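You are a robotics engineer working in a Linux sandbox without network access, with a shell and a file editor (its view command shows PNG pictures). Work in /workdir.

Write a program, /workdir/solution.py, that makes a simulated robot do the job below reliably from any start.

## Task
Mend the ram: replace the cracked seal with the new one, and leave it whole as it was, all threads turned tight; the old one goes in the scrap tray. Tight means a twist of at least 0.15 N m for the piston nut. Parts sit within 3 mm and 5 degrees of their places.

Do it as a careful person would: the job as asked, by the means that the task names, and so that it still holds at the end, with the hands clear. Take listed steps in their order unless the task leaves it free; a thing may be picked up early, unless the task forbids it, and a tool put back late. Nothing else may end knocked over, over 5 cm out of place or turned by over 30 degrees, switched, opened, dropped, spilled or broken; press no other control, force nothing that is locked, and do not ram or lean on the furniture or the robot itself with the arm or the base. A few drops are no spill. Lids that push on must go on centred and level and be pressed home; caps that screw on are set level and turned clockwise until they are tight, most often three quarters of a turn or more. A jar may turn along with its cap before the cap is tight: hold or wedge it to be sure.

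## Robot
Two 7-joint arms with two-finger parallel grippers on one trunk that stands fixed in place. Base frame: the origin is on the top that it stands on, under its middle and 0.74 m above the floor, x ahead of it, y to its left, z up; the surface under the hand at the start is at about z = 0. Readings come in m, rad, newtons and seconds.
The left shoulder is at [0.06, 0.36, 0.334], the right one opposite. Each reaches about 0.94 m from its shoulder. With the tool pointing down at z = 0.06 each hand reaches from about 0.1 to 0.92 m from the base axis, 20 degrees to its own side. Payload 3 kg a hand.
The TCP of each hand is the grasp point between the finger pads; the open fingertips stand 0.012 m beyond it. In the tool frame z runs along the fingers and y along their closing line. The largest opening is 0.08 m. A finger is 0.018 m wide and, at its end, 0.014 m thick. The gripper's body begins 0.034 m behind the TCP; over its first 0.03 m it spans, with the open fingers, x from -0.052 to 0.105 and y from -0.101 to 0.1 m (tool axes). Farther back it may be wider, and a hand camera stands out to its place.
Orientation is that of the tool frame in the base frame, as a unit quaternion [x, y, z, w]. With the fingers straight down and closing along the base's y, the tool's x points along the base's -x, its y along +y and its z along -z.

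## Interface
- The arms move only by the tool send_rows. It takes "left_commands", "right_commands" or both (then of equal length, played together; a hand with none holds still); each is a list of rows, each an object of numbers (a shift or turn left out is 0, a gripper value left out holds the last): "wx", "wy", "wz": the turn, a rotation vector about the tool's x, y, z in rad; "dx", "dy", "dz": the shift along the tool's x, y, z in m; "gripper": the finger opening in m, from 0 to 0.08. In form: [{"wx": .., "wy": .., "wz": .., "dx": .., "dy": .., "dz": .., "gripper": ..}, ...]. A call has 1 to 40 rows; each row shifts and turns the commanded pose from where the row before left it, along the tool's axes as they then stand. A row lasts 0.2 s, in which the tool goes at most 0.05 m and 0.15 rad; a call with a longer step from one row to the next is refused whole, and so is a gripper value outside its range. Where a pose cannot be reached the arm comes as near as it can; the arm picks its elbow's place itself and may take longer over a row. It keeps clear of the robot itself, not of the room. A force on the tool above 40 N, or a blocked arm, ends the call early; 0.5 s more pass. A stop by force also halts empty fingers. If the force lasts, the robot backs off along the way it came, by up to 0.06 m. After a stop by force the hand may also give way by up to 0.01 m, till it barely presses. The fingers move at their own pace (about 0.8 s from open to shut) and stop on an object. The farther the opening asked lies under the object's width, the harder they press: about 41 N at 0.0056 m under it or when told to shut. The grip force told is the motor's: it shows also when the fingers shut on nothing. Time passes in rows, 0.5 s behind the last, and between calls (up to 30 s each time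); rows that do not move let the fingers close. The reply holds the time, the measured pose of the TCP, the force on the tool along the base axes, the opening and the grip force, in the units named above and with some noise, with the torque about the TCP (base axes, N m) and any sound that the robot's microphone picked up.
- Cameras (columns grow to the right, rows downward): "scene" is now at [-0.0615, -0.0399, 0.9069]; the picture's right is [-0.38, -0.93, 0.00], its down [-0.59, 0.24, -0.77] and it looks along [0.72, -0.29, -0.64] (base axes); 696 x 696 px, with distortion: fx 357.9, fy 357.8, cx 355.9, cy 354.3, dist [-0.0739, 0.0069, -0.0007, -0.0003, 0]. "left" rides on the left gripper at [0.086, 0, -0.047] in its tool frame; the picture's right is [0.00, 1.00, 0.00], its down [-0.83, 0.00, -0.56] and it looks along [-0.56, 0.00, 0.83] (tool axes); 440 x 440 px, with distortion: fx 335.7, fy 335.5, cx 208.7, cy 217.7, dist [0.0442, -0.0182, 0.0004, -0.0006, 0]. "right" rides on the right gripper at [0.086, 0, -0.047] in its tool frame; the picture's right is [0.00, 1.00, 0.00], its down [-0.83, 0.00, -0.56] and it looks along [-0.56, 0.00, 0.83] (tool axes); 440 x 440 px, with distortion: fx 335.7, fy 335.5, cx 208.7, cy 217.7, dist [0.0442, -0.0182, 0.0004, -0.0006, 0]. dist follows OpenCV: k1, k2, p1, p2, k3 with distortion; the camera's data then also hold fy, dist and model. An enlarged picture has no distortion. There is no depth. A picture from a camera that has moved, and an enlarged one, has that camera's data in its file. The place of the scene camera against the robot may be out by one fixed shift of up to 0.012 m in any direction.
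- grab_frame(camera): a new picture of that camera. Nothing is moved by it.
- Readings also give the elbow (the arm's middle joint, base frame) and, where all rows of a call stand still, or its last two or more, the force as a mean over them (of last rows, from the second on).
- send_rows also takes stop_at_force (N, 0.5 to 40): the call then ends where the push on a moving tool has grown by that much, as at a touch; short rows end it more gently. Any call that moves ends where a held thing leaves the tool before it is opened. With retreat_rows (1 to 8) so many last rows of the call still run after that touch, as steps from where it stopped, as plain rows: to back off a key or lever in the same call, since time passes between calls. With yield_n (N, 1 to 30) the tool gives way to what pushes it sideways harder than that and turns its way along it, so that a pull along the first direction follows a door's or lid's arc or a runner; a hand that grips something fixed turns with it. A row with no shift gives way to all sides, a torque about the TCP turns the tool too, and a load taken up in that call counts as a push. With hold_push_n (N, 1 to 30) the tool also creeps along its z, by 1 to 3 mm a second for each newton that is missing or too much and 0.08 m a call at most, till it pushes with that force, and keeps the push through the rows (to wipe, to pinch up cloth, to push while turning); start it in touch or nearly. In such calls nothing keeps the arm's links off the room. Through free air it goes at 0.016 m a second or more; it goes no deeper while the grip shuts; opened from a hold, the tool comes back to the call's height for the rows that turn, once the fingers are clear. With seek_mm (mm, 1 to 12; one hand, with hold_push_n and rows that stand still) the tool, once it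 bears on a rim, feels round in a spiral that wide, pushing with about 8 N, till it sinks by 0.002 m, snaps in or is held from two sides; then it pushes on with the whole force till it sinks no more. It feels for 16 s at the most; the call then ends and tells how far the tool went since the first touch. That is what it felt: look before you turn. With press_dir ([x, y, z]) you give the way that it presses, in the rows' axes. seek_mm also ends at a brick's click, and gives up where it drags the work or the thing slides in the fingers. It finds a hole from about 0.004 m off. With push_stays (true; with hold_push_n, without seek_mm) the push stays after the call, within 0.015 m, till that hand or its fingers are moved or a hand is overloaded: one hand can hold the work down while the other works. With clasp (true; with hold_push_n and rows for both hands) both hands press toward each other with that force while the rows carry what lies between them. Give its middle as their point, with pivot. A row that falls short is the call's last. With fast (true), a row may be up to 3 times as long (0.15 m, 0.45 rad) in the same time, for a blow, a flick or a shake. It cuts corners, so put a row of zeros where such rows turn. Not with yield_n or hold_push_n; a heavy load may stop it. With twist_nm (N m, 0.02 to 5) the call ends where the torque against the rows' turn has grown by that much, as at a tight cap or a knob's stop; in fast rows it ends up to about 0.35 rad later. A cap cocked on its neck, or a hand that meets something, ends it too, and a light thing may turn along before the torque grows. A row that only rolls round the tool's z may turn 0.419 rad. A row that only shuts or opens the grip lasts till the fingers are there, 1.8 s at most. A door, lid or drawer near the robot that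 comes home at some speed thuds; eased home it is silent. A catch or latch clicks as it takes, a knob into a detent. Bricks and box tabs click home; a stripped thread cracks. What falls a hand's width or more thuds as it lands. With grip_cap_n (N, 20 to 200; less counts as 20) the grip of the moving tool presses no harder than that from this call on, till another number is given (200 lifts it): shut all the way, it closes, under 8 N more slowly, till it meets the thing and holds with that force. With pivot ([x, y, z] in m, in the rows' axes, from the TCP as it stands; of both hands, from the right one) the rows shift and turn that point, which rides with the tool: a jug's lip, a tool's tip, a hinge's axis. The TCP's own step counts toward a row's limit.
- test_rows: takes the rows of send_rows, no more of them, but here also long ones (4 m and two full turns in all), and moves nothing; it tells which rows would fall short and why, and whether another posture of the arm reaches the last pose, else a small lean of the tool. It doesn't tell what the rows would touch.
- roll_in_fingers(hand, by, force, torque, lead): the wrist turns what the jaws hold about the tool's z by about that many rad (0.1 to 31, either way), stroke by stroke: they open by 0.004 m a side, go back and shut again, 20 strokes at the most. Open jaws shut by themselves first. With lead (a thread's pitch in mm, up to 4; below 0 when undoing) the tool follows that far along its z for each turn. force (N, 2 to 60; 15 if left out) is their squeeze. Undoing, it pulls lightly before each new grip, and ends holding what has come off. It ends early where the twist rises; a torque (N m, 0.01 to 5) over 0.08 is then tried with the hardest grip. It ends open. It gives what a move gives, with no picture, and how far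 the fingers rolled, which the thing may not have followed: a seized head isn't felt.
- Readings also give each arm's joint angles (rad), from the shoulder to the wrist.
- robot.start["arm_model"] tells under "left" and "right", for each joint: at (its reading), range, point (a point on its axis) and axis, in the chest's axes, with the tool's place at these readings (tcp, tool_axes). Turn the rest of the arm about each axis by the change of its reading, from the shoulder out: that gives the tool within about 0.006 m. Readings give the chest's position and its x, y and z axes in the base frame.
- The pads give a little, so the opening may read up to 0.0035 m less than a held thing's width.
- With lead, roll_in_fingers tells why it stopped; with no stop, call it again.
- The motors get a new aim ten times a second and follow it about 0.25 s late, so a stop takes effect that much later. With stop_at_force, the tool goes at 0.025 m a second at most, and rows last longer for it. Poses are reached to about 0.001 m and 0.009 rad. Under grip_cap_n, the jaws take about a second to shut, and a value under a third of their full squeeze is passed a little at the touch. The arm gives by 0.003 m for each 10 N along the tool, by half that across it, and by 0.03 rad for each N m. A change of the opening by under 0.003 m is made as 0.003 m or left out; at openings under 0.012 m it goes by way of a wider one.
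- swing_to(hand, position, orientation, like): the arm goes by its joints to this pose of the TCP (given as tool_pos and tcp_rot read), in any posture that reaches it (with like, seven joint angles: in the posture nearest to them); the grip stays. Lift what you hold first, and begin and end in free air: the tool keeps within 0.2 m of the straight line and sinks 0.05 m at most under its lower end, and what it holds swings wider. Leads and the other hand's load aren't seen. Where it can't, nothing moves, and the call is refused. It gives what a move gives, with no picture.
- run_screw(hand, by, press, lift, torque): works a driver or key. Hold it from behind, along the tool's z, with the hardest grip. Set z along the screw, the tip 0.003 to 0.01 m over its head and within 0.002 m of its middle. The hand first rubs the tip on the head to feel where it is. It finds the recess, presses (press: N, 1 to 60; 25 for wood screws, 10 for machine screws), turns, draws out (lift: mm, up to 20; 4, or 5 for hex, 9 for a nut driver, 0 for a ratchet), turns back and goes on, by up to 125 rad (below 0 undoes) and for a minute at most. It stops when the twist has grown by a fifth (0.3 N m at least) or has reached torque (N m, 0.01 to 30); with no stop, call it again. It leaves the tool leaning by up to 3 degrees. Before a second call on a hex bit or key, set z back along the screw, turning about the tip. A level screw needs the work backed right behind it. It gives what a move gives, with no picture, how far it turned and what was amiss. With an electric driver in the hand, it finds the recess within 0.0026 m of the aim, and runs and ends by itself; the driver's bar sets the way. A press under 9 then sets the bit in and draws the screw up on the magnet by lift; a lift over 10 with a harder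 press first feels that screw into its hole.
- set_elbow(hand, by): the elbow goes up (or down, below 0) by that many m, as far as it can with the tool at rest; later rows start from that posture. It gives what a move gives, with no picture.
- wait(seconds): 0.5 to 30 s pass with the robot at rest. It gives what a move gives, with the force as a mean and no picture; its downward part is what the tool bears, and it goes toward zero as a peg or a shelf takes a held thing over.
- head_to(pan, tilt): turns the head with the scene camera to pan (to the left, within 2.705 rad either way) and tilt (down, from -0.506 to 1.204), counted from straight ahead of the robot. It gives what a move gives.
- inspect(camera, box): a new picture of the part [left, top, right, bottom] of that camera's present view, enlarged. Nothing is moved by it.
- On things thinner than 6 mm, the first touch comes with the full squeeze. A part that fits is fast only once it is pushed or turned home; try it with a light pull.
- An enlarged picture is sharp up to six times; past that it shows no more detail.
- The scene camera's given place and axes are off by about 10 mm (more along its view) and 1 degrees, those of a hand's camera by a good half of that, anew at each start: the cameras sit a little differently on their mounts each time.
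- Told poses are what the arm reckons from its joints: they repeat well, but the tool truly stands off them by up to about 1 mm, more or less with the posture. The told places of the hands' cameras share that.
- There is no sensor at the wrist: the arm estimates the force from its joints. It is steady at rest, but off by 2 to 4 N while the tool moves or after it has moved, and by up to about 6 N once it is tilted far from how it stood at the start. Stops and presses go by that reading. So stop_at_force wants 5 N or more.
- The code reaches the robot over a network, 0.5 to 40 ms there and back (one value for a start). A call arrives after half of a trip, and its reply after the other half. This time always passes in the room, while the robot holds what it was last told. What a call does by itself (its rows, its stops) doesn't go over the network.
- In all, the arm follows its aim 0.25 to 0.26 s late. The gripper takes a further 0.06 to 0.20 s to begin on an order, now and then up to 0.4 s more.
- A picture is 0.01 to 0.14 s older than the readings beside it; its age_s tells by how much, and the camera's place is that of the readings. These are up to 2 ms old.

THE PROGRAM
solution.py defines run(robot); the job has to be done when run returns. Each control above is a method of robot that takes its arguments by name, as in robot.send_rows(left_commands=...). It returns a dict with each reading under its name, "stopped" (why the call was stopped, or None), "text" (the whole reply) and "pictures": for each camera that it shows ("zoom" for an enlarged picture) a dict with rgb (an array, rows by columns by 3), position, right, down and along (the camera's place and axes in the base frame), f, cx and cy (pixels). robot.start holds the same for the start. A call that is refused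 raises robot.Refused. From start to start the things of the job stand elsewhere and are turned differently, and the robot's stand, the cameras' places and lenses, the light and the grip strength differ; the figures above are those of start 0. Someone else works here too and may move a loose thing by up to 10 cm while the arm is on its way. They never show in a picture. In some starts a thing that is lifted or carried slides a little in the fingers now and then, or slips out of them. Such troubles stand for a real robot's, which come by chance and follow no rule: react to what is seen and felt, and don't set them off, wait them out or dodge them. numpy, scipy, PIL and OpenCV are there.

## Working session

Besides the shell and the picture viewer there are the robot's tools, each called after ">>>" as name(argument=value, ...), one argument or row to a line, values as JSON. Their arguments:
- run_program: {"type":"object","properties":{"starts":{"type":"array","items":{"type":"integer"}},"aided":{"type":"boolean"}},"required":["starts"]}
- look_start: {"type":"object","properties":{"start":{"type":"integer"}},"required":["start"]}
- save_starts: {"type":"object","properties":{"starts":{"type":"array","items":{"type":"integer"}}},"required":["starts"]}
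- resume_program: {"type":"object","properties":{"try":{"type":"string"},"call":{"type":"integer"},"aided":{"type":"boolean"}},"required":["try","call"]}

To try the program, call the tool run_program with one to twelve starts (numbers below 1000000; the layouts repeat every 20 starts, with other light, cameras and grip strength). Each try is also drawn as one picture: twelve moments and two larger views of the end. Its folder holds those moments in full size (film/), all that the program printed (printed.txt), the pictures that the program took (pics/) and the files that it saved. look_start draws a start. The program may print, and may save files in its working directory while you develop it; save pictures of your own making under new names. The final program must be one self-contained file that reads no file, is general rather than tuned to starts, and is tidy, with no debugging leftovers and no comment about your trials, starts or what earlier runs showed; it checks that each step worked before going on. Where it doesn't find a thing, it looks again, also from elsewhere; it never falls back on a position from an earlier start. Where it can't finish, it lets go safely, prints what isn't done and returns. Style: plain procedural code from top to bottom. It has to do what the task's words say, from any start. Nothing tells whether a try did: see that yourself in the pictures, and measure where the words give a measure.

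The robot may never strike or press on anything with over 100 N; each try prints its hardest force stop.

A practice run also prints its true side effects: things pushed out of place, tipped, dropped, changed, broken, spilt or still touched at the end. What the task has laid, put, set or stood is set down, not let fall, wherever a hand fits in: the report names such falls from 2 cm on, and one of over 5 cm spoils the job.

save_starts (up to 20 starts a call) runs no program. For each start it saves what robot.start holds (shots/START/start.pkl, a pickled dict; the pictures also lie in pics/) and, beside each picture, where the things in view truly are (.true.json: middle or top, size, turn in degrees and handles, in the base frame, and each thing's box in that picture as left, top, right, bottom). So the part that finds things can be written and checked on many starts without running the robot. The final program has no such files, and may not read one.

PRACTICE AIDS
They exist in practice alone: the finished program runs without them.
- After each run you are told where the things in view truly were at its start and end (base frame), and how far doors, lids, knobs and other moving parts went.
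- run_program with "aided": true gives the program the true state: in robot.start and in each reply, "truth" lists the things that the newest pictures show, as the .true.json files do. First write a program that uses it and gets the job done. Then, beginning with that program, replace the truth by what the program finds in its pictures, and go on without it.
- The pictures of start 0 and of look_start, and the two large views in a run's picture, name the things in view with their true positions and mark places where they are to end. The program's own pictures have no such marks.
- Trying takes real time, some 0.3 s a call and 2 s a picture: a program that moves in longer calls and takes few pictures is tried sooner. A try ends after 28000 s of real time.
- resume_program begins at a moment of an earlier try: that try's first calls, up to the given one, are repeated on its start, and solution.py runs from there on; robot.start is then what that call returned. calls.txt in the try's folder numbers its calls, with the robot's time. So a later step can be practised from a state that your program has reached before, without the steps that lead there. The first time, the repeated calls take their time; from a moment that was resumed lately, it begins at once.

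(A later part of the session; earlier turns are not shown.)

```bash
cd /workdir && cat dev/src/50_find.py
```

```text
# ---------------------------------------------------------------- finding the ram and what stands round it

def ram_outline():
    edges = [oblong(0.075, 0.055, 0.012, 10), rim(0.0049, ROD_TOP, 16)]
    edges += [rim(0.0083, 0.0144, 12, bolt) for bolt in BOLTS]
    edges += [oblong(0.04, 0.0116, 0.038, 5, (0, side)) for side in (-0.0144, 0.0144)]
    edges += [rim(PARTS[name]['outer'], PARTS[name]['seat'] + PARTS[name]['height'], 24)
              for name in ('thick washer', 'buffer ring', 'piston plate') if name in STATE['on rod']]
    return np.concatenate(edges)


def patch(xs, ys, z=0.0):
    return np.array([(x, y, z) for x in xs for y in ys])


def looks_of(name):
    """A thing's outline, its patches of colour (with the share that has to show), and the turn
    after which it looks the same."""
    if name == 'ram':
        return ram_outline(), [('blue', patch((-0.052, -0.025, 0, 0.025, 0.052), (-0.042, 0.042), 0.012), 0.45)], np.pi
    if name == 'tray':
        walls = np.concatenate([oblong(0.066, 0.051, height, 5)[:, 0] for height in (0.002, 0.031)])
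        return oblong(0.0695, 0.0545, 0.032, 12), [('red', walls, 0.45)], np.pi
    if name == 'block':
        outline = [oblong(0.04, 0.04, 0.01, 8), rim(0.015, 0.016, 16), oblong(0.0254, 0.005, 0.01, 6, (0, -0.034))]
        return np.concatenate(outline), [('steel', patch((-0.02, -0.01, 0, 0.01, 0.02), (-0.034,), 0.01), 0.15),
                                         ('wood', patch((-0.02, 0, 0.02), (-0.06, -0.015, 0.01, 0.03), 0.01), 0.55)], 2 * np.pi
    if name == 'leaflet':
        upright = np.zeros(3), turned((np.pi / 2 - SHEET_LEAN, 0, 0))
        outline = [oblong(0.21, SHEET_HEIGHT / 2, 0, 25, (0, SHEET_HEIGHT / 2)), oblong(0.047, 0.036, 0, 5, (0.141, 0.049))]
        across = np.linspace(-0.18, 0.18, 7)
        return placed(np.concatenate(outline), upright), [
            ('wood', patch(across, (-0.02,)), 0.45), ('steel', patch(across, (0.02, 0.1, 0.2, 0.27)) @ upright[1].T, 0.6),
            ('dark', patch((0.108, 0.14, 0.172), (0.025, 0.073)) @ upright[1].T, 0.6)], 2 * np.pi
    return oblong(0.115, 0.03, 0.05, 8), [('orange', patch(np.linspace(-0.09, 0.09, 7), (0,), 0.06), 0.25)], np.pi


def sight(view, name, pose, reach, turn):
    """Finds a thing near a pose; tells how well it matches and its pose."""
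    ram = name == 'ram'
    choices = [(grid_round(pose[0] + UP * rise, reach, 0.002), turned(UP * yaw) @ pose[1])
               for rise in ((-0.01, 0, 0.01) if ram else (0,)) for yaw in np.linspace(-turn, turn, 2 * int(turn / 0.04) + 1)]
    return match([view], looks_of(name), lambda pose: solids_of(name, pose) + stack_solids(pose) * ram, choices, 0.003,
                 (0.01, 0.01, 0.01 * ram, 0.02 * ram, 0.02 * ram, 0.1), bench_solids((name, 'mast') + ('stack',) * ram))


def bench_spots(view, step):
    spots = grid_round(np.array([0.3, 0, 0]), 0.95, step)
    return spots[in_frame(view, project(view, spots)) & (np.linalg.norm(spots, axis=1) < 1.25)]


def spot(view, name):
    """Finds a thing anywhere in reach in a picture from the head, or None."""
    outline, patches, period = looks_of(name)
    spots, choices = bench_spots(view, 0.008), []
    for colour, _, _ in patches[:2]:
        spots = spots[colour_shares(view, colour, grid_round(UP * 0.02, 0.048, 0.012), spots) > 0.005]
    if name in ('block', 'tube'):
        away = np.linalg.norm(spots - FIXED['ram'][0], axis=1)
        spots = spots[away < 0.5 if name == 'block' else away > 0.25]
    spots = spots[in_sight(eye_of(view)[0], spots + UP * 0.02, bench_solids((name, 'stack', 'mast'))) | (name == 'tube')]
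    for axes in turned(UP * np.arange(0, period, 0.07)[:, None]):
        choices.append((spots[(spots - FIXED['ram'][0]) @ axes[:, 1] > 0] if name == 'leaflet' else spots, axes))
    best = 0.55, None
    for pose in best_poses([view], outline, patches, choices, 0.008, 4, 0.03):
        if name == 'tube':
            return pose
        best = best_of([best, sight(view if name == 'leaflet' else close_up(pose[0] + UP * 0.04, 0.15, view), name, pose, 0.02, 0.12)])
        if best[0] > 0.82 and name != 'leaflet':
            break
    return best[1]


def calibrate(views, ram, known):
    """Finds how a camera sits on its mount from its views of the ram, which stands level on the bench.

    known is how far the given pose of the ram may be off. Tells the ram's pose, or None.
    """
    camera, middle = views[0]['camera'], UP * 0.1
    ram = ram[0] * (1, 1, 0), turned(UP * bearing(ram[1][:, 0]))
    sightings = [(view, *sight(view, 'ram', ram, 0.04, 0.05)) for view in views]
    spread = np.array([0.005, 0.005, 0.008, 0.008, 0.008, 0.008, known, known, 0.0004, 5 * known])
    effects, misses = [np.diag(1 / spread)], [np.r_[-MOUNT[camera], np.zeros(4)] / spread]
    for view, quality, pose in sightings:
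        if quality > 0.65:
            eye, axes = eye_of(view)
            seen = pose[0] + pose[1] @ middle
            effect = np.zeros((6, 10))
            effect[:3, :3] = effect[3:, 3:6] = axes
            effect[:3, 3:6], effect[:3, 6:9], effect[5, 9] = np.cross(axes.T, seen - eye).T, -LEVEL, -1
            noise = np.array([0.0005, 0.0005, 0.0004, 0.002, 0.002, 0.001])
            effects.append(effect / noise[:, None])
            misses.append(np.r_[ram[0] + middle - seen, turn_of(ram[1] @ pose[1].T)] / noise)
    if len(effects) - 1 < min(3, len(views)):
        return None
    change = np.linalg.lstsq(np.vstack(effects), np.concatenate(misses), rcond=None)[0]
    MOUNT[camera] = MOUNT[camera] + change[:6]
    return ram[0] + change[6:9] * (1, 1, 0), turned(UP * change[9]) @ ram[1]


# ---------------------------------------------------------------- finding the parts

def part_looks(name, on_side=False):
    """On its side a metal part only mirrors the bench, so its colour tells nothing."""
    part = PARTS[name]
    top, outer, bore = part['height'] / 2, part['outer'], part['bore']
    if name == NUT:
        edges = [hexagon(top, 5), rim(bore, top, 16), rim(outer, 0.0012 - top, 24), rim(bore, -top, 16)]
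    else:
        edges = [rim(radius, height, count) for radius, count in ((outer, 40), (bore, 24)) for height in (top - 0.0005, 0.0005 - top)]
    return np.concatenate(edges), [('any' if on_side else part['colour'], rim((width_of(name) / 2 + bore) / 2, top, 16)[:, 0], 0.3)]


def match_part(views, name, choices, slack, spread, solids):
    on_side = all(abs(axes[2, 2]) < 0.4 for _, axes in choices)
    if name == NUT:
        choices = [(places, axes @ turned(UP * yaw)) for places, axes in choices for yaw in circle_of(24)[:4]]
    quality, pose = match(views, part_looks(name, on_side), lambda pose: part_solids(name, pose), choices, slack, (*spread, 0.2 * (name == NUT)), solids)
    return (1.6 * quality - 0.65 if on_side else quality), pose


def depth_of(name, axes):
    """How far a part reaches below its middle."""
    return PARTS[name]['outer'] * np.sin(tilt_of(axes)) + PARTS[name]['height'] / 2 * abs(axes[2, 2])


def leanings(tilts, count):
    return [facing(heading(azimuth) * np.sin(tilt) + UP * np.cos(tilt)) for tilt in np.radians(tilts) for azimuth in circle_of(count)]


def find_flat(views, name, middle, reach):
    """Finds a part that lies level at a known height."""
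    choices = [(grid_round(middle, reach, 0.001), LEVEL)]
    return match_part(views, name, choices, 0.0015, (0.003, 0.003, 0.0003, 0, 0), bench_solids((name, 'mast')))


def find_lying(views, name, middle, reach):
    """Finds a part round a place: flat or leaning on the bench, else on top of something, else on its side."""
    step, half = max(0.0015, 1.2 / pixels_per_metre(views[0], middle), reach / 70), PARTS[name]['height'] / 2
    spots = grid_round(middle * (1, 1, 0), reach, step)
    coloured = spots[colour_shares(views[0], PARTS[name]['colour'], grid_round(UP * 2 * half, PARTS[name]['outer'] + 0.01, 0.004), spots) > 0.02]
    flat, leaning = [LEVEL], leanings((12, 23, 35, 55), 12)
    if name == NUT:
        flat, leaning = flat + [FLIP], leanings((15, 32, 148, 165), 8)
    tries = [(coloured, [*itertools.product((0, 0.005, 0.011), flat), *itertools.product((0,), leaning)]),
             (coloured, [*itertools.product((0.018, 0.031, 0.038), flat), *itertools.product((0.011,), leaning)]),
             (spots[::2], list(itertools.product((0,), leanings((100,), 24) if name == NUT else leanings((80,), 24))))]
    best = 0.0, None
    for places, lies in tries[:3 if reach < 0.1 else 1]:
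        if best[0] < 0.88:
            choices = [(places + UP * (floor + depth_of(name, axes)), axes) for floor, axes in lies]
            best = best_of([best, match_part(views, name, choices, 1.5 * step, (0.005, 0.005, 0.004, 0.2, 0.2), bench_solids((name, 'mast')))])
    quality, pose = best
    if pose is not None and tilt_of(pose[1]) < 0.2 and pose[0][2] < half + 0.004:
        flat = find_flat(views, name, pose[0] * (1, 1, 0) + UP * half, 0.003)
        if flat[0] > quality - 0.08:
            return flat
    return quality, pose


def find_held(view, name, expected):
    """Finds a part between the fingers; it can only have slid along them or turned about their closing line."""
    frame = pose_of(view['camera'])[1]
    places = expected[0] + grid_round(np.zeros(3), 0.009, 0.001)[:, (0, 2, 1)] @ frame.T
    results = []
    for angles, spread, doubt in (((0,), 0.01, 0.0), (np.arange(-4, 5) * 0.12, 0.06, 0.08)):
        choices = [(places, turned(frame[:, 1] * angle) @ expected[1]) for angle in angles]
        quality, pose = match([view], part_looks(name), lambda pose: part_solids(name, pose), choices, 0.001,
                              (0.002, 0.001, 0.002, 0.005, spread, 0), (), frame)
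        results.append((quality - doubt, pose))
    return best_of(results)


def find_nut(view, ram):
    """The nut's pose on its thread, or None."""
    seat = seated(NUT, ram)[0]
    places = np.concatenate([grid_round(seat + UP * rise, 0.002, 0.001) for rise in np.arange(0, 0.017, 0.002)])
    quality, pose = match_part([view], NUT, [(places, LEVEL)], 0.0015, (0.001, 0.001, 0.002, 0.03, 0.03),
                               [round_solid(ram, 0.03, ROD_TOP, 0.006, 0)])
    return pose if quality > 0.8 else None


def find_rod(view, screens=()):
    """The ram's pose as one near view from a hand has it."""
    ram = ARMS[view['camera']]['ram']
    pose, found, _ = fit([view], ram_outline(), lambda pose: solids_of('ram', pose) + stack_solids(pose), ram,
                         (0.0015, 0.0015, 0, 0, 0, 0.005), 0.003, screens)
    return pose if found > 0.5 and np.linalg.norm(pose[0] - ram[0]) < 0.004 else ram


def viewpoints(hand, place, distances, leans, outline=None):
    """Poses from which the hand's camera looks at a place, as (cost, pose, joints), easiest first."""
    azimuths = circle_of(24)
    axes = np.concatenate([pointing(azimuths, lean) for lean in np.radians(leans) for _ in distances])
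    away = np.tile(np.repeat(distances, len(azimuths)), len(leans))[:, None]
    eyes = place - away * (axes @ (-0.6, 0, 0.8))
    places, solids = eyes - axes @ (0.086, 0, -0.047), bench_solids()
    joints, cost = postures(hand, places, axes, 0.08, solids)
    if outline is not None:
        for k in np.flatnonzero(np.isfinite(cost)):
            cost[k] += 8 * (1 - in_sight(eyes[k], outline, solids).mean())
    return [(cost[k], (places[k], axes[k]), joints[k]) for k in np.argsort(cost) if np.isfinite(cost[k])]


def look_round(hand, choices, count, unlike):
    """Pictures from some of the viewpoints; unlike(pose, pose) tells how much a second one adds."""
    rest(OTHER[hand])
    views, taken, choices = [], [], list(choices)
    for _ in range(count + 4):
        if len(views) == count or not choices:
            break
        worth = [min([unlike(pose, other) for other in taken], default=0.0) - cost
                 - 0.1 * np.abs(joints - joints_of(hand)).max() for cost, pose, joints in choices]
        _, pose, joints = choices.pop(int(np.argmax(worth)))
        if travel(hand, pose, joints):
            call('wait', seconds=0.5)
            views.append(picture(hand))
            taken.append(pose)
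    return views


# ---------------------------------------------------------------- looking over the bench

def overview(pan=-0.3):
    for hand in OTHER:
        rest(hand)
    call('head_to', pan=pan, tilt=1.05)
    return picture('scene')


def find_ram():
    for pan in (-0.3, 0.2, -0.8):
        view = overview(pan)
        learn_wood(view, np.array([0.35, -0.1, 0]))
        ram = spot(view, 'ram')
        ram = ram and calibrate([close_up(ram[0], 0.3, view)], ram, 0.03)
        if ram:
            return ram
    raise Unfinished('the ram is not to be seen')


def map_bench():
    """Finds what stands round the ram, and where the bench is bare."""
    for pan in (-0.3, 0.2, -0.8):
        view = overview(pan)
        if pan == -0.3:
            spots = bench_spots(view, 0.03)
            STATE['bare'] = spots[colour_shares(view, 'wood', grid_round(np.zeros(3), 0.06, 0.01), spots) > 0.9]
        for name in ('leaflet', 'tray', 'block', 'tube'):
            pose = spot(view, name) if pan == -0.3 or name not in FIXED else None
            if pose is not None:
                FIXED[name] = pose
        if all(name in FIXED for name in ('leaflet', 'tray')):
            return


def calibrate_hand(hand):
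    ram = FIXED['ram']
    choices = viewpoints(hand, ram[0] + UP * 0.08, (0.25,), (48, 10))
    views = []
    for count in (4, 3):
        views += look_round(hand, choices[len(views):], count, lambda one, other: 1.5 * np.linalg.norm(turn_of(one[1].T @ other[1])))
        if views:
            learn_wood(views[0], ram[0])
            ARMS[hand]['ram'] = calibrate(views, ram, 0.03)
        if ARMS[hand]['ram']:
            return
    raise Unfinished(f"the {hand} hand's camera does not find the ram")


def survey():
    FIXED['ram'] = find_ram()
    map_bench()
    for hand in OTHER:
        calibrate_hand(hand)
        FIXED['ram'] = ARMS[hand]['ram']
    calibrate([close_up(FIXED['ram'][0], 0.3, overview())], FIXED['ram'], 0.0003)
    map_bench()
    search(NEW_SEAL, FIXED['ram'][0])


def views_of(place, distances, count):
    """Pictures of a place from different sides, by the hand that gets there best."""
    outline = place + 0.025 * heading(circle_of(12)) + UP * 0.005
    choices = {hand: viewpoints(hand, place, distances, (48, 30, 10), outline) for hand in OTHER}
    for hand in sorted(OTHER, key=lambda hand: choices[hand][0][0] if choices[hand] else np.inf):
        views = look_round(hand, choices[hand], count, lambda one, other: 4 * min(0.7, np.linalg.norm((one[1] - other[1]) @ (-0.6, 0, 0.8))))
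        if len(views) == count:
            break
    return views


def resting_arms():
    return [round_solid((ball, LEVEL), -radius, radius, radius, 0) for hand in OTHER for ball, radius in zip(balls_at(hand, REST)[0], BALL_RADIUS)]


def look_closely(name, place):
    """Tells whether a part lies at about a place, and notes how."""
    views = views_of(place, (0.18, 0.26), 2)
    quality, pose = find_lying(views, name, place, 0.05) if views else (0.0, None)
    if quality < 0.72 or room_for(pose[0][None, None], 0.0, resting_arms())[0] < 0.015:
        return False
    LYING[name] = pose
    return True


def nearest_first(spots, place):
    return spots[np.argsort(np.linalg.norm(spots - place, axis=1))]


def changes(view, near):
    """Places where the head's view of the bench has changed since the survey and no known part lies;
    the nearest first, but those behind the rod last."""
    change = np.linalg.norm(cv2.GaussianBlur(view['colours'] - STATE.setdefault('first view', view['colours']), (0, 0), 1.5), axis=2)
    spots, eye = bench_spots(view, 0.011) + UP * 0.007, eye_of(view)[0]
    strength = sample(change, project(view, spots)[None])[0]
    spots = spots[np.argsort(-strength)[:(strength > 0.12).sum()]]
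    spots = spots[in_sight(eye, spots, resting_arms())]
    for name, pose in LYING.items():
        spots = spots[np.linalg.norm(spots - pose[0], axis=1) > PARTS[name]['outer'] + 0.022]
    places, column = [], round_solid(FIXED['ram'], 0.07, ROD_TOP + 0.015, 0.04, 0)
    for free in (True, False):
        group, found = spots[in_sight(eye, spots, [column]) == free], []
        while len(group) and len(found) < 6:
            apart = np.linalg.norm(group - group[0], axis=1)
            found.append(group[apart < 0.05].mean(0))
            group = group[apart > 0.06]
        places += sorted(found, key=lambda place: np.linalg.norm(place - near))
    return places


def sightings(name, near):
    """Places where a part may lie, from a place outward: first as the head sees them, then as the hands do."""
    yield from changes(overview(), near)
    if name == NEW_SEAL:
        view, found = overview(), []
        for tile in nearest_first(grid_round(near, 0.8, 0.26), near):
            if np.linalg.norm(STATE['bare'] - tile, axis=1).min() < 0.15 and not any(quality > 0.88 for quality, _ in found):
                found.append(find_lying([close_up(tile, 0.22, view)], name, tile, 0.2))
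        yield from [pose[0] for quality, pose in sorted(found, key=lambda sighting: -sighting[0])[:3] if quality > 0.55]
    yield near
    for tile in nearest_first(grid_round(near, 0.4, 0.2), near):
        views = views_of(tile, (0.35,), 1)
        quality, pose = find_lying(views, name, tile, 0.2) if views else (0.0, None)
        if quality > 0.65:
            yield pose[0]


def search(name, near):
    """Looks for a part all over the bench."""
    LYING.pop(name, None)
    if not any(look_closely(name, place) for place in sightings(name, near * (1, 1, 0))):
        raise Unfinished(f'the {name} is not to be found')
```

```bash
cd /workdir && cat dev/src/60_handle.py
```

```text
# ---------------------------------------------------------------- gripping, and setting down

def width_of(name):
    return NUT_FLATS if name == NUT else 2 * PARTS[name]['outer']


def gape_for(name):
    return width_of(name) + 0.014


def fingertips(axes, lean, height):
    """Places of the TCP that put leaning fingers on the z axis, with their lowest edge at a height."""
    aside = 0.009 * min(1.0, lean / LEAN)
    return UP * (height + (0.009 - abs(aside)) * abs(np.sin(lean))) - axes @ (-aside, 0, 0.012)


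def grips(name, pose, leans, count=24):
    """Tool poses that take a part across its rim, as places and axes; the nut's are square to its flats."""
    azimuths = circle_of(6 if name == NUT and count <= 24 else count) + np.pi / 6
    height = PARTS[name]['bite'] - PARTS[name]['height'] / 2
    places = np.concatenate([fingertips(pointing(azimuths, lean), lean, height) for lean in leans])
    return pose[0] + places @ pose[1].T, pose[1] @ np.concatenate([pointing(azimuths, lean) for lean in leans])


def tipping(axis):
    """For a part's axis in tool axes: how far it stays tipped when the hand leans all it can on the bench."""
    lean = np.arctan2(axis[..., 0], -axis[..., 2])
    return np.clip(lean, -0.43, LEAN + 0.04) - lean


def approaches(hand, places, axes, away, opening, solids, extra=0.0):
    """Those tool poses that a hand can come to in a straight line from some way off, easiest first."""
    away = np.broadcast_to(away, places.shape)
    there, cost = postures(hand, places, axes, opening, solids)
    free = np.flatnonzero(np.isfinite(cost))
    if not len(free):
        return []
    before, more = postures(hand, places[free] + away[free], axes[free], opening, solids, there[free])
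    cost = (cost + extra)[free] + 0.5 * more + (0.5 if ARMS[hand]['holds'] else 0.15) * np.abs(before - joints_of(hand)).max(1)
    return [dict(hand=hand, cost=cost[k], pose=(places[free[k]], axes[free[k]]), away=away[free[k]], opening=opening,
                 there=there[free[k]], before=before[k]) for k in np.argsort(cost) if np.isfinite(cost[k])]


def easiest_first(ways):
    return sorted(ways, key=lambda way: way['cost'])


def stand_off(way):
    """Takes the hand to where an approach begins."""
    start = shifted(way['pose'], way['away'])
    return travel(way['hand'], start, way['before']) and within_reach(way['hand'], [pose_of(way['hand']), *line(start, way['pose'], 0.02)])


def first_reached(ways):
    """Takes a hand to the start of the first approach that works out, and tells which; None if there is none."""
    for _ in range(8):
        if not ways:
            break
        way = ways[0]
        hand, load = way['hand'], ARMS[way['hand']]['holds']
        rest(OTHER[hand])
        if not load and abs(opening_of(hand) - way['opening']) > 0.002:
            open_to(hand, way['opening'])
        reached = stand_off(way)
        if has_lost(hand, load):
            break
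        if reached:
            return way
        ways = [other for other in ways if other['hand'] != hand or np.abs(other['before'] - way['before']).max() > 0.3]
    return None


def hold(hand, name, pose):
    """Notes where a part sits in the hand. Taken across its rim it is centred; of a ring, either face may be its top."""
    place, axes = pose_of(hand)
    offset, turn = (pose[0] - place) @ axes, axes.T @ pose[1]
    offset[1] *= abs(offset[1]) > 0.01
    ARMS[hand].update(holds=(name, (offset, turn @ FLIP if name != NUT and turn[2, 2] > 0 else turn)), gripped=opening_of(hand))


def held_pose(hand):
    (place, axes), (offset, turn) = pose_of(hand), ARMS[hand]['holds'][1]
    return place + axes @ offset, axes @ turn


def carrying(hand, places, axes):
    """Tool poses that bring the held part to some poses."""
    offset, turn = ARMS[hand]['holds'][1]
    return places - axes @ turn.T @ offset, axes @ turn.T


def laying(hand, floors, turns):
    """Tool poses that lay the held part on each of some places in each of some turns about the vertical:
    level, or tipped so far that the hand stays off the bench."""
    name, (_, axes) = ARMS[hand]['holds']
    tip = turned(tipping(axes[:, 2]) * axes[1])
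    return carrying(hand, np.repeat(floors, len(turns), 0) + UP * depth_of(name, tip), np.tile(turns @ tip, (len(floors), 1, 1)))


def close_on(hand, name, pose, grip, anyhow=False):
    """Goes in to a grip and shuts the fingers; tells whether they have the part, squarely or anyhow."""
    gape = opening_of(hand)
    if move(hand, grip, 0.01, stop_at_force=12) or np.linalg.norm(pose_of(hand)[0] - grip[0]) < 0.002:
        settle(hand, grip)
        send(hand, [{'gripper': 0.0}])
        if 0.003 < opening_of(hand) < gape - 0.006 if anyhow else -0.004 < opening_of(hand) - width_of(name) < 0.0015:
            hold(hand, name, pose)
            return True
        open_to(hand, gape)
    return False


def bear_down(hand, way, force):
    """Lowers the hand by a way, bears there with about a force and eases off; tells how much it fell short."""
    goal = pose_of(hand)[0][2] - way
    for _ in range(3):
        before = pose_of(hand)[0][2] - goal
        free = lift(hand, -before - GIVE * force, 0.002, stop_at_force=min(40, 1.5 * force + 4))
        short = pose_of(hand)[0][2] - goal
        if free:
            lift(hand, short + GIVE * force)
        if free or short < 0.001 or before - short < 0.0007:
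            break
    return short


def set_down(way, floor=0.0):
    """From the start of an approach, sets the held part down and backs off; tells whether it lies there."""
    hand = way['hand']
    name = ARMS[hand]['holds'][0]
    move(hand, shifted(way['pose'], UP * 0.014), 0.015, stop_at_force=12)
    if not still_holds(hand):
        return False
    bear_down(hand, pose_of(hand)[0][2] - way['pose'][0][2], 5)
    if not still_holds(hand):
        return False
    place = held_pose(hand)[0] * (1, 1, 0) + UP * (floor + PARTS[name]['height'] / 2)
    upright = tilt_of(held_pose(hand)[1]) < 0.8
    open_to(hand, opening_of(hand) + 0.01)
    move(hand, shifted(way['pose'], way['away']), 0.02)
    quality, pose = find_flat([picture(hand)], name, place, 0.012) if upright else (0.0, None)
    if quality > 0.65:
        LYING[name] = pose
    return quality > 0.65


def square_ways(name, hand, lean):
    """Ways to take a part that lies flat so that it sits level in a hand that leans so."""
    if tilt_of(LYING[name][1]) > 0.03:
        return []
    return approaches(hand, *grips(name, LYING[name], [lean]), 0.05 * UP, gape_for(name), bench_solids((name,)))


def loose_ways(name):
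    """Ways to take a part however it lies, across its rim or by its wall; those that can right it come first."""
    (place, turn), outer, bore = LYING[name], PARTS[name]['outer'], PARTS[name]['bore']
    faces = [grips(name, (place + UP * 0.001, face), np.radians(np.arange(-24, 73, 12)), 48) for face in (turn, turn @ FLIP)]
    places, axes = map(np.concatenate, zip(*faces))
    axis = turn[:, 2] @ axes
    extra = 6 * np.abs(tipping(axis if name == NUT else -axis * np.sign(axis[:, 2:])))
    kinds = [(0.0, 2 * outer + 0.014, 0.0)] + [(side * (outer + bore) / 2, 0.021, 1.0) for side in (1, -1) if bore > HUB_RADIUS]
    return easiest_first(way for hand in OTHER for aside, gape, doubt in kinds for way in approaches(
        hand, places + aside * axes[:, :, 1], axes, 0.05 * UP, gape, bench_solids((name,)), extra + doubt))


def parking_ways(hand, then):
    """Ways to set the held part on the bare bench; then names a hand and a lean that are to take it from there."""
    name, ram, solids = ARMS[hand]['holds'][0], FIXED['ram'][0], bench_solids()
    spots = STATE['bare'][room_for(STATE['bare'][:, None] + UP * 0.01, 0.025, solids + STATE['kept free']) > 0.025]
    spots = nearest_first(spots[(np.linalg.norm(spots - ram, axis=1) > 0.14) & (spots[:, 0] > 0.1)], ram)
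    ways = []
    for first in range(0, min(len(spots), 480), 40):
        batch, turns = spots[first:first + 40], turned(UP * circle_of(12)[:, None])
        extra = 8 * np.linalg.norm(batch - ram, axis=1)
        if then:
            places, axes = grips(name, (UP * PARTS[name]['height'] / 2, LEVEL), then[1:], count=12)
            cost = postures(then[0], (batch[:, None] + places).reshape(-1, 3), np.tile(axes, (len(batch), 1, 1)), gape_for(name), solids)[1]
            extra += np.minimum(cost.reshape(len(batch), -1).min(1), 8)
        ways = easiest_first(ways + approaches(hand, *laying(hand, batch, turns), UP * 0.05, gape_for(name), solids, np.repeat(extra, len(turns))))
        if len(ways) > 8 and ways[0]['cost'] < 8 * np.linalg.norm(batch[-1] - ram) + 3:
            break
    return ways


def park(hand, then=None):
    """Sets the held part down on the bench; tells whether it lies where it was meant to."""
    name = ARMS[hand]['holds'][0]
    way = first_reached(parking_ways(hand, then))
    if way is None and ARMS[hand]['holds']:
        raise Unfinished(f'there is no place to set the {name} down')
    return way is not None and set_down(way)


def pick(name, ways, anyhow=False):
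    """Picks a part up from the bench after a last look; tells the hand that holds it, or None."""
    way = first_reached(ways)
    if way is None:
        return None
    hand, known, view = way['hand'], LYING[name], picture(way['hand'])
    if tilt_of(known[1]) < 0.03:
        quality, pose = find_flat([view], name, known[0], 0.012)
    else:
        quality, pose = match_part([view], name, [(grid_round(known[0], 0.005, 0.001), known[1])], 0.0015,
                                   (0.002, 0.002, 0.0007, 0.02, 0.02), bench_solids((name, 'mast')))
    if quality < 0.6:
        search(name, known[0])
        return None
    LYING[name] = pose
    spin = wrapped(bearing(pose[1][:, 0]) - bearing(known[1][:, 0]), np.pi / 3) * (name == NUT and not anyhow)
    if np.linalg.norm(pose[0] - known[0]) > 0.004 or abs(spin) > 0.2:
        return None
    twist = turned(UP * spin)
    grip = pose[0] + twist @ (way['pose'][0] - known[0]), twist @ way['pose'][1]
    move(hand, shifted(grip, way['away'] / 2), 0.02)
    if close_on(hand, name, (pose[0], twist @ known[1]), grip, anyhow):
        del LYING[name]
    move(hand, shifted(grip, way['away']), 0.015)
    if still_holds(hand):
        return hand
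    recover(name, pose[0])
    return None


def shift(name, then=None):
    """Moves a part from where it lies awkwardly to a free place."""
    ways = loose_ways(name)
    if not ways:
        raise Unfinished(f'the {name} lies where no hand can grip it')
    hand = pick(name, ways, anyhow=True)
    if hand and not park(hand, then):
        recover(name, pose_of(hand)[0])


def fetch(name, hand, lean):
    """Picks a part up so that it sits level in a hand that leans so; tells whether it did,
    which it does not where the part has dropped onto the rod."""
    for attempt in range(10):
        if name not in LYING:
            return False
        ways = square_ways(name, hand, lean) if attempt % 4 < 3 else []
        if not ways:
            shift(name, (hand, lean))
        elif pick(name, ways):
            return True
    raise Unfinished(f'the {name} could not be picked up')
```

```bash
cd /workdir && cat dev/src/70_job.py
```

```text
# ---------------------------------------------------------------- stripping the piston

def lean_for(name):
    return 0.0 if name == NUT else LEAN


def push_for(name):
    return 30 if name == NEW_SEAL else 10


def clearing(name):
    """How far a part has to rise from its seat to be well clear of the rod."""
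    return UP * (ROD_TOP + 0.012 - PARTS[name]['seat'])


def rod_ways(name, hand, leans=None):
    places, axes = grips(name, seated(name, ARMS[hand]['ram']), leans or [lean_for(name)])
    return approaches(hand, places, axes, clearing(name), gape_for(name), bench_solids(('stack',)))


def choose_hands():
    """Gives the nut and the rings each to the hand that gets at them more easily."""
    for names in ([NUT], [NEW_SEAL, *RINGS]):
        costs = {hand: sum(([way['cost'] for way in rod_ways(name, hand)] + [20.0] * 3)[2] for name in names[:2]) for hand in OTHER}
        STATE['hand'].update(dict.fromkeys(names, min(costs, key=costs.get)))


def over_rod(name):
    """Takes the open hand over a part on the rod; tells the approach, a view from there and the ram's pose in that."""
    hand = STATE['hand'][name]
    middle = (ARMS[hand]['low'][6] + ARMS[hand]['high'][6]) / 2
    ways = sorted(rod_ways(name, hand), key=lambda way: way['cost'] + abs(way['there'][6] - middle) * (name == NUT))
    way = first_reached(ways)
    if way is None:
        raise Unfinished(f'no way to the {name} is free')
    return way, *aim_at_rod(way)


def aim_at_rod(way):
    """From the start of an approach, looks at the ram and corrects the approach; tells the view and the ram's pose."""
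    hand = way['hand']
    view = picture(hand)
    ram = find_rod(view)
    way['pose'] = shifted(way['pose'], ram[0] - ARMS[hand]['ram'][0])
    move(hand, shifted(way['pose'], way['away']))
    return view, ram


def press_on(hand, name, force):
    """Presses two fingertips on a ring on the rod; tells how far above its seat it is (below zero where it is not there)."""
    axes = pose_of(hand)[1]
    place = ARMS[hand]['ram'][0] + fingertips(axes, LEAN, PARTS[name]['seat'] + PARTS[name]['height'])
    if pose_of(hand)[0][2] < place[2] + 0.005:
        settle(hand, (place + UP * 0.006, axes), 0.001)
    open_to(hand, width_of(name) - 0.01)
    settle(hand, (place * (1, 1, 0) + UP * pose_of(hand)[0][2], axes), 0.0005)
    above = bear_down(hand, pose_of(hand)[0][2] - place[2], force)
    move(hand, (place + clearing(name), axes), 0.015)
    return above


def recover(name, near):
    """Finds a part that has got away near a place, on the rod or on the bench."""
    LYING.pop(name, None)
    for hand in OTHER:
        open_to(hand, 0.08)
    if np.linalg.norm((near - FIXED['ram'][0])[:2]) < 0.1:
        way, view, ram = over_rod(name)
        if name == NUT:
            STATE['above'] = -1.0 if find_nut(view, ram) is None else 1.0
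        else:
            STATE['above'] = press_on(way['hand'], name, push_for(name))
        if STATE['above'] > -0.0018:
            STATE['on rod'].append(name)
            return
    STATE['above'] = 0.0
    search(name, near)


def draw_off(name):
    """Lifts a loose ring off the rod, from its seat or from where it has caught above that."""
    way, _, ram = over_rod(name)
    hand, top, above = way['hand'], shifted(way['pose'], way['away']), UP * STATE['above'] * (STATE['above'] > 0.0018)
    if above.any():
        open_to(hand, 0.08)
    if close_on(hand, name, shifted(seated(name, ram), above), shifted(way['pose'], above), anyhow=above.any()):
        move(hand, top, 0.01, stop_at_force=15)
        if pose_of(hand)[0][2] < top[0][2] - 0.005:
            if still_holds(hand):
                move(hand, way['pose'], 0.01, stop_at_force=10)
            open_to(hand, gape_for(name))
    move(hand, top, 0.02)
    return hand


def grip_nut():
    """Shuts the fingers on two flats of the nut on the rod; tells the approach, and how far above its seat they have it."""
    way, view, ram = over_rod(NUT)
    seat, nut = seated(NUT, ram), find_nut(view, ram)
    nut = nut or seat
    rise = min(nut[0][2] - seat[0][2], THREAD_TURNS * PITCH) * (nut[0][2] > seat[0][2] + 0.003)
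    grip = way['pose'][0] + UP * rise, turned(UP * wrapped(bearing(nut[1][:, 0]) - bearing(ram[1][:, 0]), np.pi / 3)) @ way['pose'][1]
    move(way['hand'], (way['pose'][0] + way['away'], grip[1]))
    for more in (0.0, 0.003, 0.006):
        if close_on(way['hand'], NUT, shifted(seat, UP * (rise + more)), shifted(grip, UP * more)):
            break
    return way, rise + more


def leave_nut(way):
    """Takes the hand up from the thread and rolls its wrist back."""
    hand = way['hand']
    lift(hand, (way['pose'][0] + way['away'] - pose_of(hand)[0])[2], 0.005, stop_at_force=15)
    unwind(hand, way['before'])


def unscrew(name):
    """Turns the nut off its thread and lifts it."""
    way, _ = grip_nut()
    hand = way['hand']
    for _ in range(6 * still_holds(hand)):
        call('roll_in_fingers', hand=hand, by=-25.0, force=30, torque=1.0, lead=-1000 * PITCH)
        if opening_of(hand) < NUT_FLATS + 0.004 and STATE['readings'][hand + '_grasp_force'] > 8:
            send(hand, [{'gripper': 0.0}])
            break
    else:
        open_to(hand, gape_for(name))
    leave_nut(way)
    return hand


def holding_ways(hand):
    """Ways to hold the piston body down by its flange, coming in from the side."""
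    ways = []
    for lean, height in ((np.radians(70), 0.05), (np.radians(76), 0.053)):
        axes = pointing(circle_of(24), lean)
        ways += approaches(hand, ARMS[hand]['ram'][0] + fingertips(axes, lean, height), axes,
                           UP * 0.015 - 0.07 * heading(circle_of(24)), 0.07, bench_solids(('stack',)))
    return ways


def pulling_pairs():
    """Pairs of a way to hold the body and a way to grip the old seal that leave each other room."""
    pairs = []
    for holder in OTHER:
        pulls = rod_ways(OLD_SEAL, OTHER[holder], [LEAN, np.radians(58)])
        for holding in holding_ways(holder) if pulls else []:
            facing_it = [pull for pull in pulls if pull['pose'][1][:, 1] @ holding['pose'][1][:, 1] < -0.8]
            for pull in facing_it:
                place, axes = pull['pose']
                body = hand_boxes(holding['pose']) + finger_boxes(holding['pose'], 0.05)
                hands = hand_room(place + np.linspace(0, 1, 6)[:, None] * pull['away'], np.tile(axes, (6, 1, 1)), gape_for(OLD_SEAL), body)
                arms = min(arm_room(pull['hand'], np.array([pull['there'], pull['before']]), (), holding[key]).min() for key in ('there', 'before'))
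                cost = holding['cost'] + pull['cost'] + 3 * tightness(3 * hands.min() - 0.009) + tightness(arms)
                pairs += [dict(cost=cost, holding=holding, pull=pull)] * bool(np.isfinite(cost))
    return easiest_first(pairs)


def pull_off(name):
    """Draws the tight seal off the piston body while the other hand holds that down."""
    for pair in pulling_pairs()[:6]:
        holding, way = pair['holding'], pair['pull']
        holder, hand = holding['hand'], way['hand']
        open_to(hand, gape_for(name))
        if first_reached([holding]) and stand_off(way):
            break
    else:
        raise Unfinished('the hands cannot both get at the piston')
    _, ram = aim_at_rod(way)
    if move(holder, holding['pose'], 0.01, stop_at_force=12):
        settle(holder, holding['pose'])
        send(holder, [{'gripper': 0.0}])
        if abs(opening_of(holder) - 0.048) < 0.004 and close_on(hand, name, seated(name, ram), way['pose']):
            lift(hand, HUB_TOP + 0.008 - PARTS[name]['seat'], 0.003)
            if still_holds(hand) and held_pose(hand)[0][2] < HUB_TOP:
                open_to(hand, gape_for(name))
    move(hand, shifted(way['pose'], way['away']), 0.015)
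    open_to(holder, 0.07)
    move(holder, shifted(holding['pose'], holding['away']), 0.02)
    rest(holder)
    return hand


def strip(name):
    """Takes the topmost part off the rod and lays it on the bench."""
    for _ in range(6):
        tight = name in (OLD_SEAL, NEW_SEAL) and STATE['above'] < 0.015
        hand = (unscrew if name == NUT else pull_off if tight else draw_off)(name)
        STATE['on rod'].remove(name)
        STATE['above'] = 0.0
        if not (still_holds(hand) and park(hand, tray_grip() if name == OLD_SEAL else None)):
            recover(name, pose_of(hand)[0])
        for _ in range(3):
            if name in LYING and np.linalg.norm(LYING[name][0] - FIXED['ram'][0]) < 0.13:
                shift(name)
        if name in LYING:
            return
    raise Unfinished(f'the {name} does not come off')


# ---------------------------------------------------------------- the scrap tray

def tray_places():
    """Places for the old seal in the tray, and what it costs to let go a little above the floor."""
    tray = FIXED['tray']
    places = np.concatenate([patch((-0.025, 0, 0.025), (-0.012, 0, 0.012), rise) for rise in (0, 0.008)])
    return tray[0] + places @ tray[1].T + UP * TRAY_FLOOR, 250 * places[:, 2]


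def tray_grip():
    """The hand and the lean with which the old seal is best set into the tray."""
    if 'tray' not in FIXED:
        raise Unfinished('the scrap tray is not to be seen')
    costs, (spots, extra) = {}, tray_places()
    for hand, lean in itertools.product(OTHER, np.radians((0, 16, 32))):
        places, axes = grips(OLD_SEAL, (UP * PARTS[OLD_SEAL]['height'] / 2, FIXED['tray'][1]), [lean])
        cost = postures(hand, (spots[:, None] + places).reshape(-1, 3), np.tile(axes, (len(spots), 1, 1)),
                        width_of(OLD_SEAL) + 0.008, bench_solids((OLD_SEAL,)))[1]
        costs[hand, lean] = np.minimum(np.sort(cost + np.repeat(extra, len(places)))[:4], 20).sum()
    return min(costs, key=costs.get)


def in_tray():
    return OLD_SEAL in LYING and (np.abs((LYING[OLD_SEAL][0] - FIXED['tray'][0]) @ FIXED['tray'][1]) < (0.05, 0.035, 0.02)).all()


def over_tray(hand):
    """Brings the held seal over the tray, as a last look finds that; tells the way down, or None."""
    for _ in range(4):
        (spots, extra), turns = tray_places(), FIXED['tray'][1] @ turned(UP * circle_of(24)[:, None])
        way = first_reached(approaches(hand, *laying(hand, spots, turns), UP * 0.09, width_of(OLD_SEAL) + 0.008, bench_solids(), np.repeat(extra, len(turns))))
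        if way is None:
            return None
        view, known = picture(hand), FIXED['tray']
        view['screens'] += part_solids(OLD_SEAL, held_pose(hand))
        quality, tray = sight(view, 'tray', known, 0.03, 0.15)
        if quality < 0.6:
            map_bench()
            continue
        FIXED['tray'] = tray
        if np.linalg.norm(tray[0] - known[0]) + 0.05 * np.linalg.norm(turn_of(tray[1].T @ known[1])) < 0.004:
            return way
    return None


def scrap_old_seal():
    for _ in range(5):
        hand, lean = tray_grip()
        if not fetch(OLD_SEAL, hand, lean):
            strip(OLD_SEAL)
            continue
        way = over_tray(hand)
        if not (set_down(way, TRAY_FLOOR) if way else still_holds(hand) and park(hand)):
            recover(OLD_SEAL, pose_of(hand)[0])
        if in_tray():
            return
    raise Unfinished('the cracked seal is not in the scrap tray')


# ---------------------------------------------------------------- building it up again

def line_up(hand, name):
    """Brings the held part level and right over the rod, by sight; tells whether it is."""
    for _ in range(4):
        view = picture(hand)
        quality, pose = find_held(view, name, held_pose(hand))
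        if quality < 0.6 or tilt_of(pose[1]) > 0.2:
            return False
        place, axes = pose_of(hand)
        ARMS[hand]['holds'] = name, ((pose[0] - place) @ axes, axes.T @ pose[1])
        rod = find_rod(view, part_solids(name, pose))[0]
        goal = carrying(hand, rod + UP * (ROD_TOP + 0.008 + PARTS[name]['height'] / 2), facing(pose[1][:, 2]).T @ pose[1])
        settle(hand, goal, 0.0002)
        if not still_holds(hand):
            return False
        if np.linalg.norm((goal[0] - place)[:2]) < 0.0015:
            return True
    return False


def thread_on(hand, name, height, force):
    """Lowers the held part over the rod till its middle is at a height; tells whether it got there."""
    place, axes = pose_of(hand)
    if PARTS[name]['bore'] > HUB_RADIUS:
        lift(hand, HUB_TOP + 0.005 + PARTS[name]['height'] / 2 - held_pose(hand)[0][2], 0.01, stop_at_force=12)
        settle(hand, (place * (1, 1, 0) + UP * pose_of(hand)[0][2], axes), 0.0002)
    for _ in range(3):
        if still_holds(hand) and bear_down(hand, held_pose(hand)[0][2] - height, force) < 0.002:
            return still_holds(hand)
        if still_holds(hand):
            send(hand, [{}] * 3, hold_push_n=max(force, 8), seek_mm=3, press_dir=(-UP @ pose_of(hand)[1]).tolist())
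    return False


def tighten(hand):
    """Turns the gripped nut on till its flats lever the jaws apart, which takes twice the twist that is asked for."""
    narrowest = opening_of(hand)
    for _ in range(16):
        send(hand, [{'wz': 0.03}] * 3)
        narrowest = min(narrowest, opening_of(hand))
        if opening_of(hand) > narrowest + 0.001:
            return True
    return False


def screw_tight(way):
    """Runs the nut down from the start of its thread; tells whether it is tight on the washer."""
    hand = way['hand']
    for strokes in (3, 1, 1, 1):
        for _ in range(strokes):
            if call('roll_in_fingers', hand=hand, by=14.0, force=20, torque=0.25, lead=1000 * PITCH)['stopped']:
                break
        open_to(hand, gape_for(NUT))
        leave_nut(way)
        way, rise = grip_nut()
        if not still_holds(hand):
            break
        if not rise and tighten(hand):
            break
    else:
        rise = 1.0
    tight = still_holds(hand) and not rise
    open_to(hand, gape_for(NUT))
    leave_nut(way)
    return tight


def put_on(name):
    """Brings the held part to its seat and lets go; tells whether it sits there."""
    hand, ram = STATE['hand'][name], ARMS[STATE['hand'][name]]['ram']
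    seat = seated(name, ram)[0] + UP * THREAD_TURNS * PITCH * (name == NUT)
    turns = ram[1] @ turned(UP * circle_of(6 if name == NUT else 24)[:, None])
    away = clearing(name) + seated(name, ram)[0] - seat
    way = first_reached(approaches(hand, *carrying(hand, seat, turns), away, gape_for(name), bench_solids(('stack',))))
    if way is None or not line_up(hand, name):
        return False
    top, force = pose_of(hand), 30 if name == NEW_SEAL else 5
    if not thread_on(hand, name, seat[2], force):
        if not still_holds(hand):
            open_to(hand, gape_for(name))
        lift(hand, top[0][2] + 0.01 - pose_of(hand)[0][2], 0.01)
        return False
    if name == NUT:
        return screw_tight(way)
    open_to(hand, gape_for(name))
    return abs(press_on(hand, name, push_for(name))) < 0.0018


def mount(name):
    """Takes a part from the bench to its seat."""
    hand = STATE['hand'][name]
    for _ in range(6):
        if fetch(name, hand, lean_for(name)):
            if put_on(name):
                STATE['on rod'].append(name)
                return
            if not (still_holds(hand) and park(hand)):
                recover(name, pose_of(hand)[0])
        if name in STATE['on rod']:
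            if STATE['above'] < 0.0018:
                return
            strip(name)
    raise Unfinished(f'the {name} does not go onto its seat')


def lay_ready(name):
    """Sees to it that a part lies where its hand can take it, and that nothing is put in the way."""
    for _ in range(8):
        ways = square_ways(name, STATE['hand'][name], LEAN) if name in LYING else []
        if ways and ways[0]['cost'] < 5:
            STATE['kept free'] = hand_boxes(ways[0]['pose']) + finger_boxes(ways[0]['pose'], 0.08)
            return
        shift(name, (STATE['hand'][name], LEAN))


def let_go():
    for hand in OTHER:
        try:
            if still_holds(hand):
                park(hand)
            open_to(hand, 0.08)
            rest(hand)
        except (Unfinished, STATE['robot'].Refused):
            print(f'The {hand} hand stays where it is.')


def run(robot):
    STATE.update({'robot': robot, 'readings': robot.start, 'on rod': [NUT, *RINGS, OLD_SEAL], 'hand': {},
                  'above': 0.0, 'kept free': [], 'random': np.random.default_rng(0)})
    MOUNT.update({camera: np.zeros(6) for camera in ('scene', *OTHER)})
    for hand in OTHER:
        load_arm(hand, robot.start)
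    try:
        survey()
        choose_hands()
        lay_ready(NEW_SEAL)
        for name in [NUT, *RINGS, OLD_SEAL]:
            strip(name)
        scrap_old_seal()
        for name in [NEW_SEAL, *RINGS[::-1], NUT]:
            mount(name)
        print('The ram is whole again, with the new seal; the cracked one lies in the scrap tray.')
    except (Unfinished, robot.Refused) as reason:
        print(f'Not done: {reason}.')
    let_go()
```

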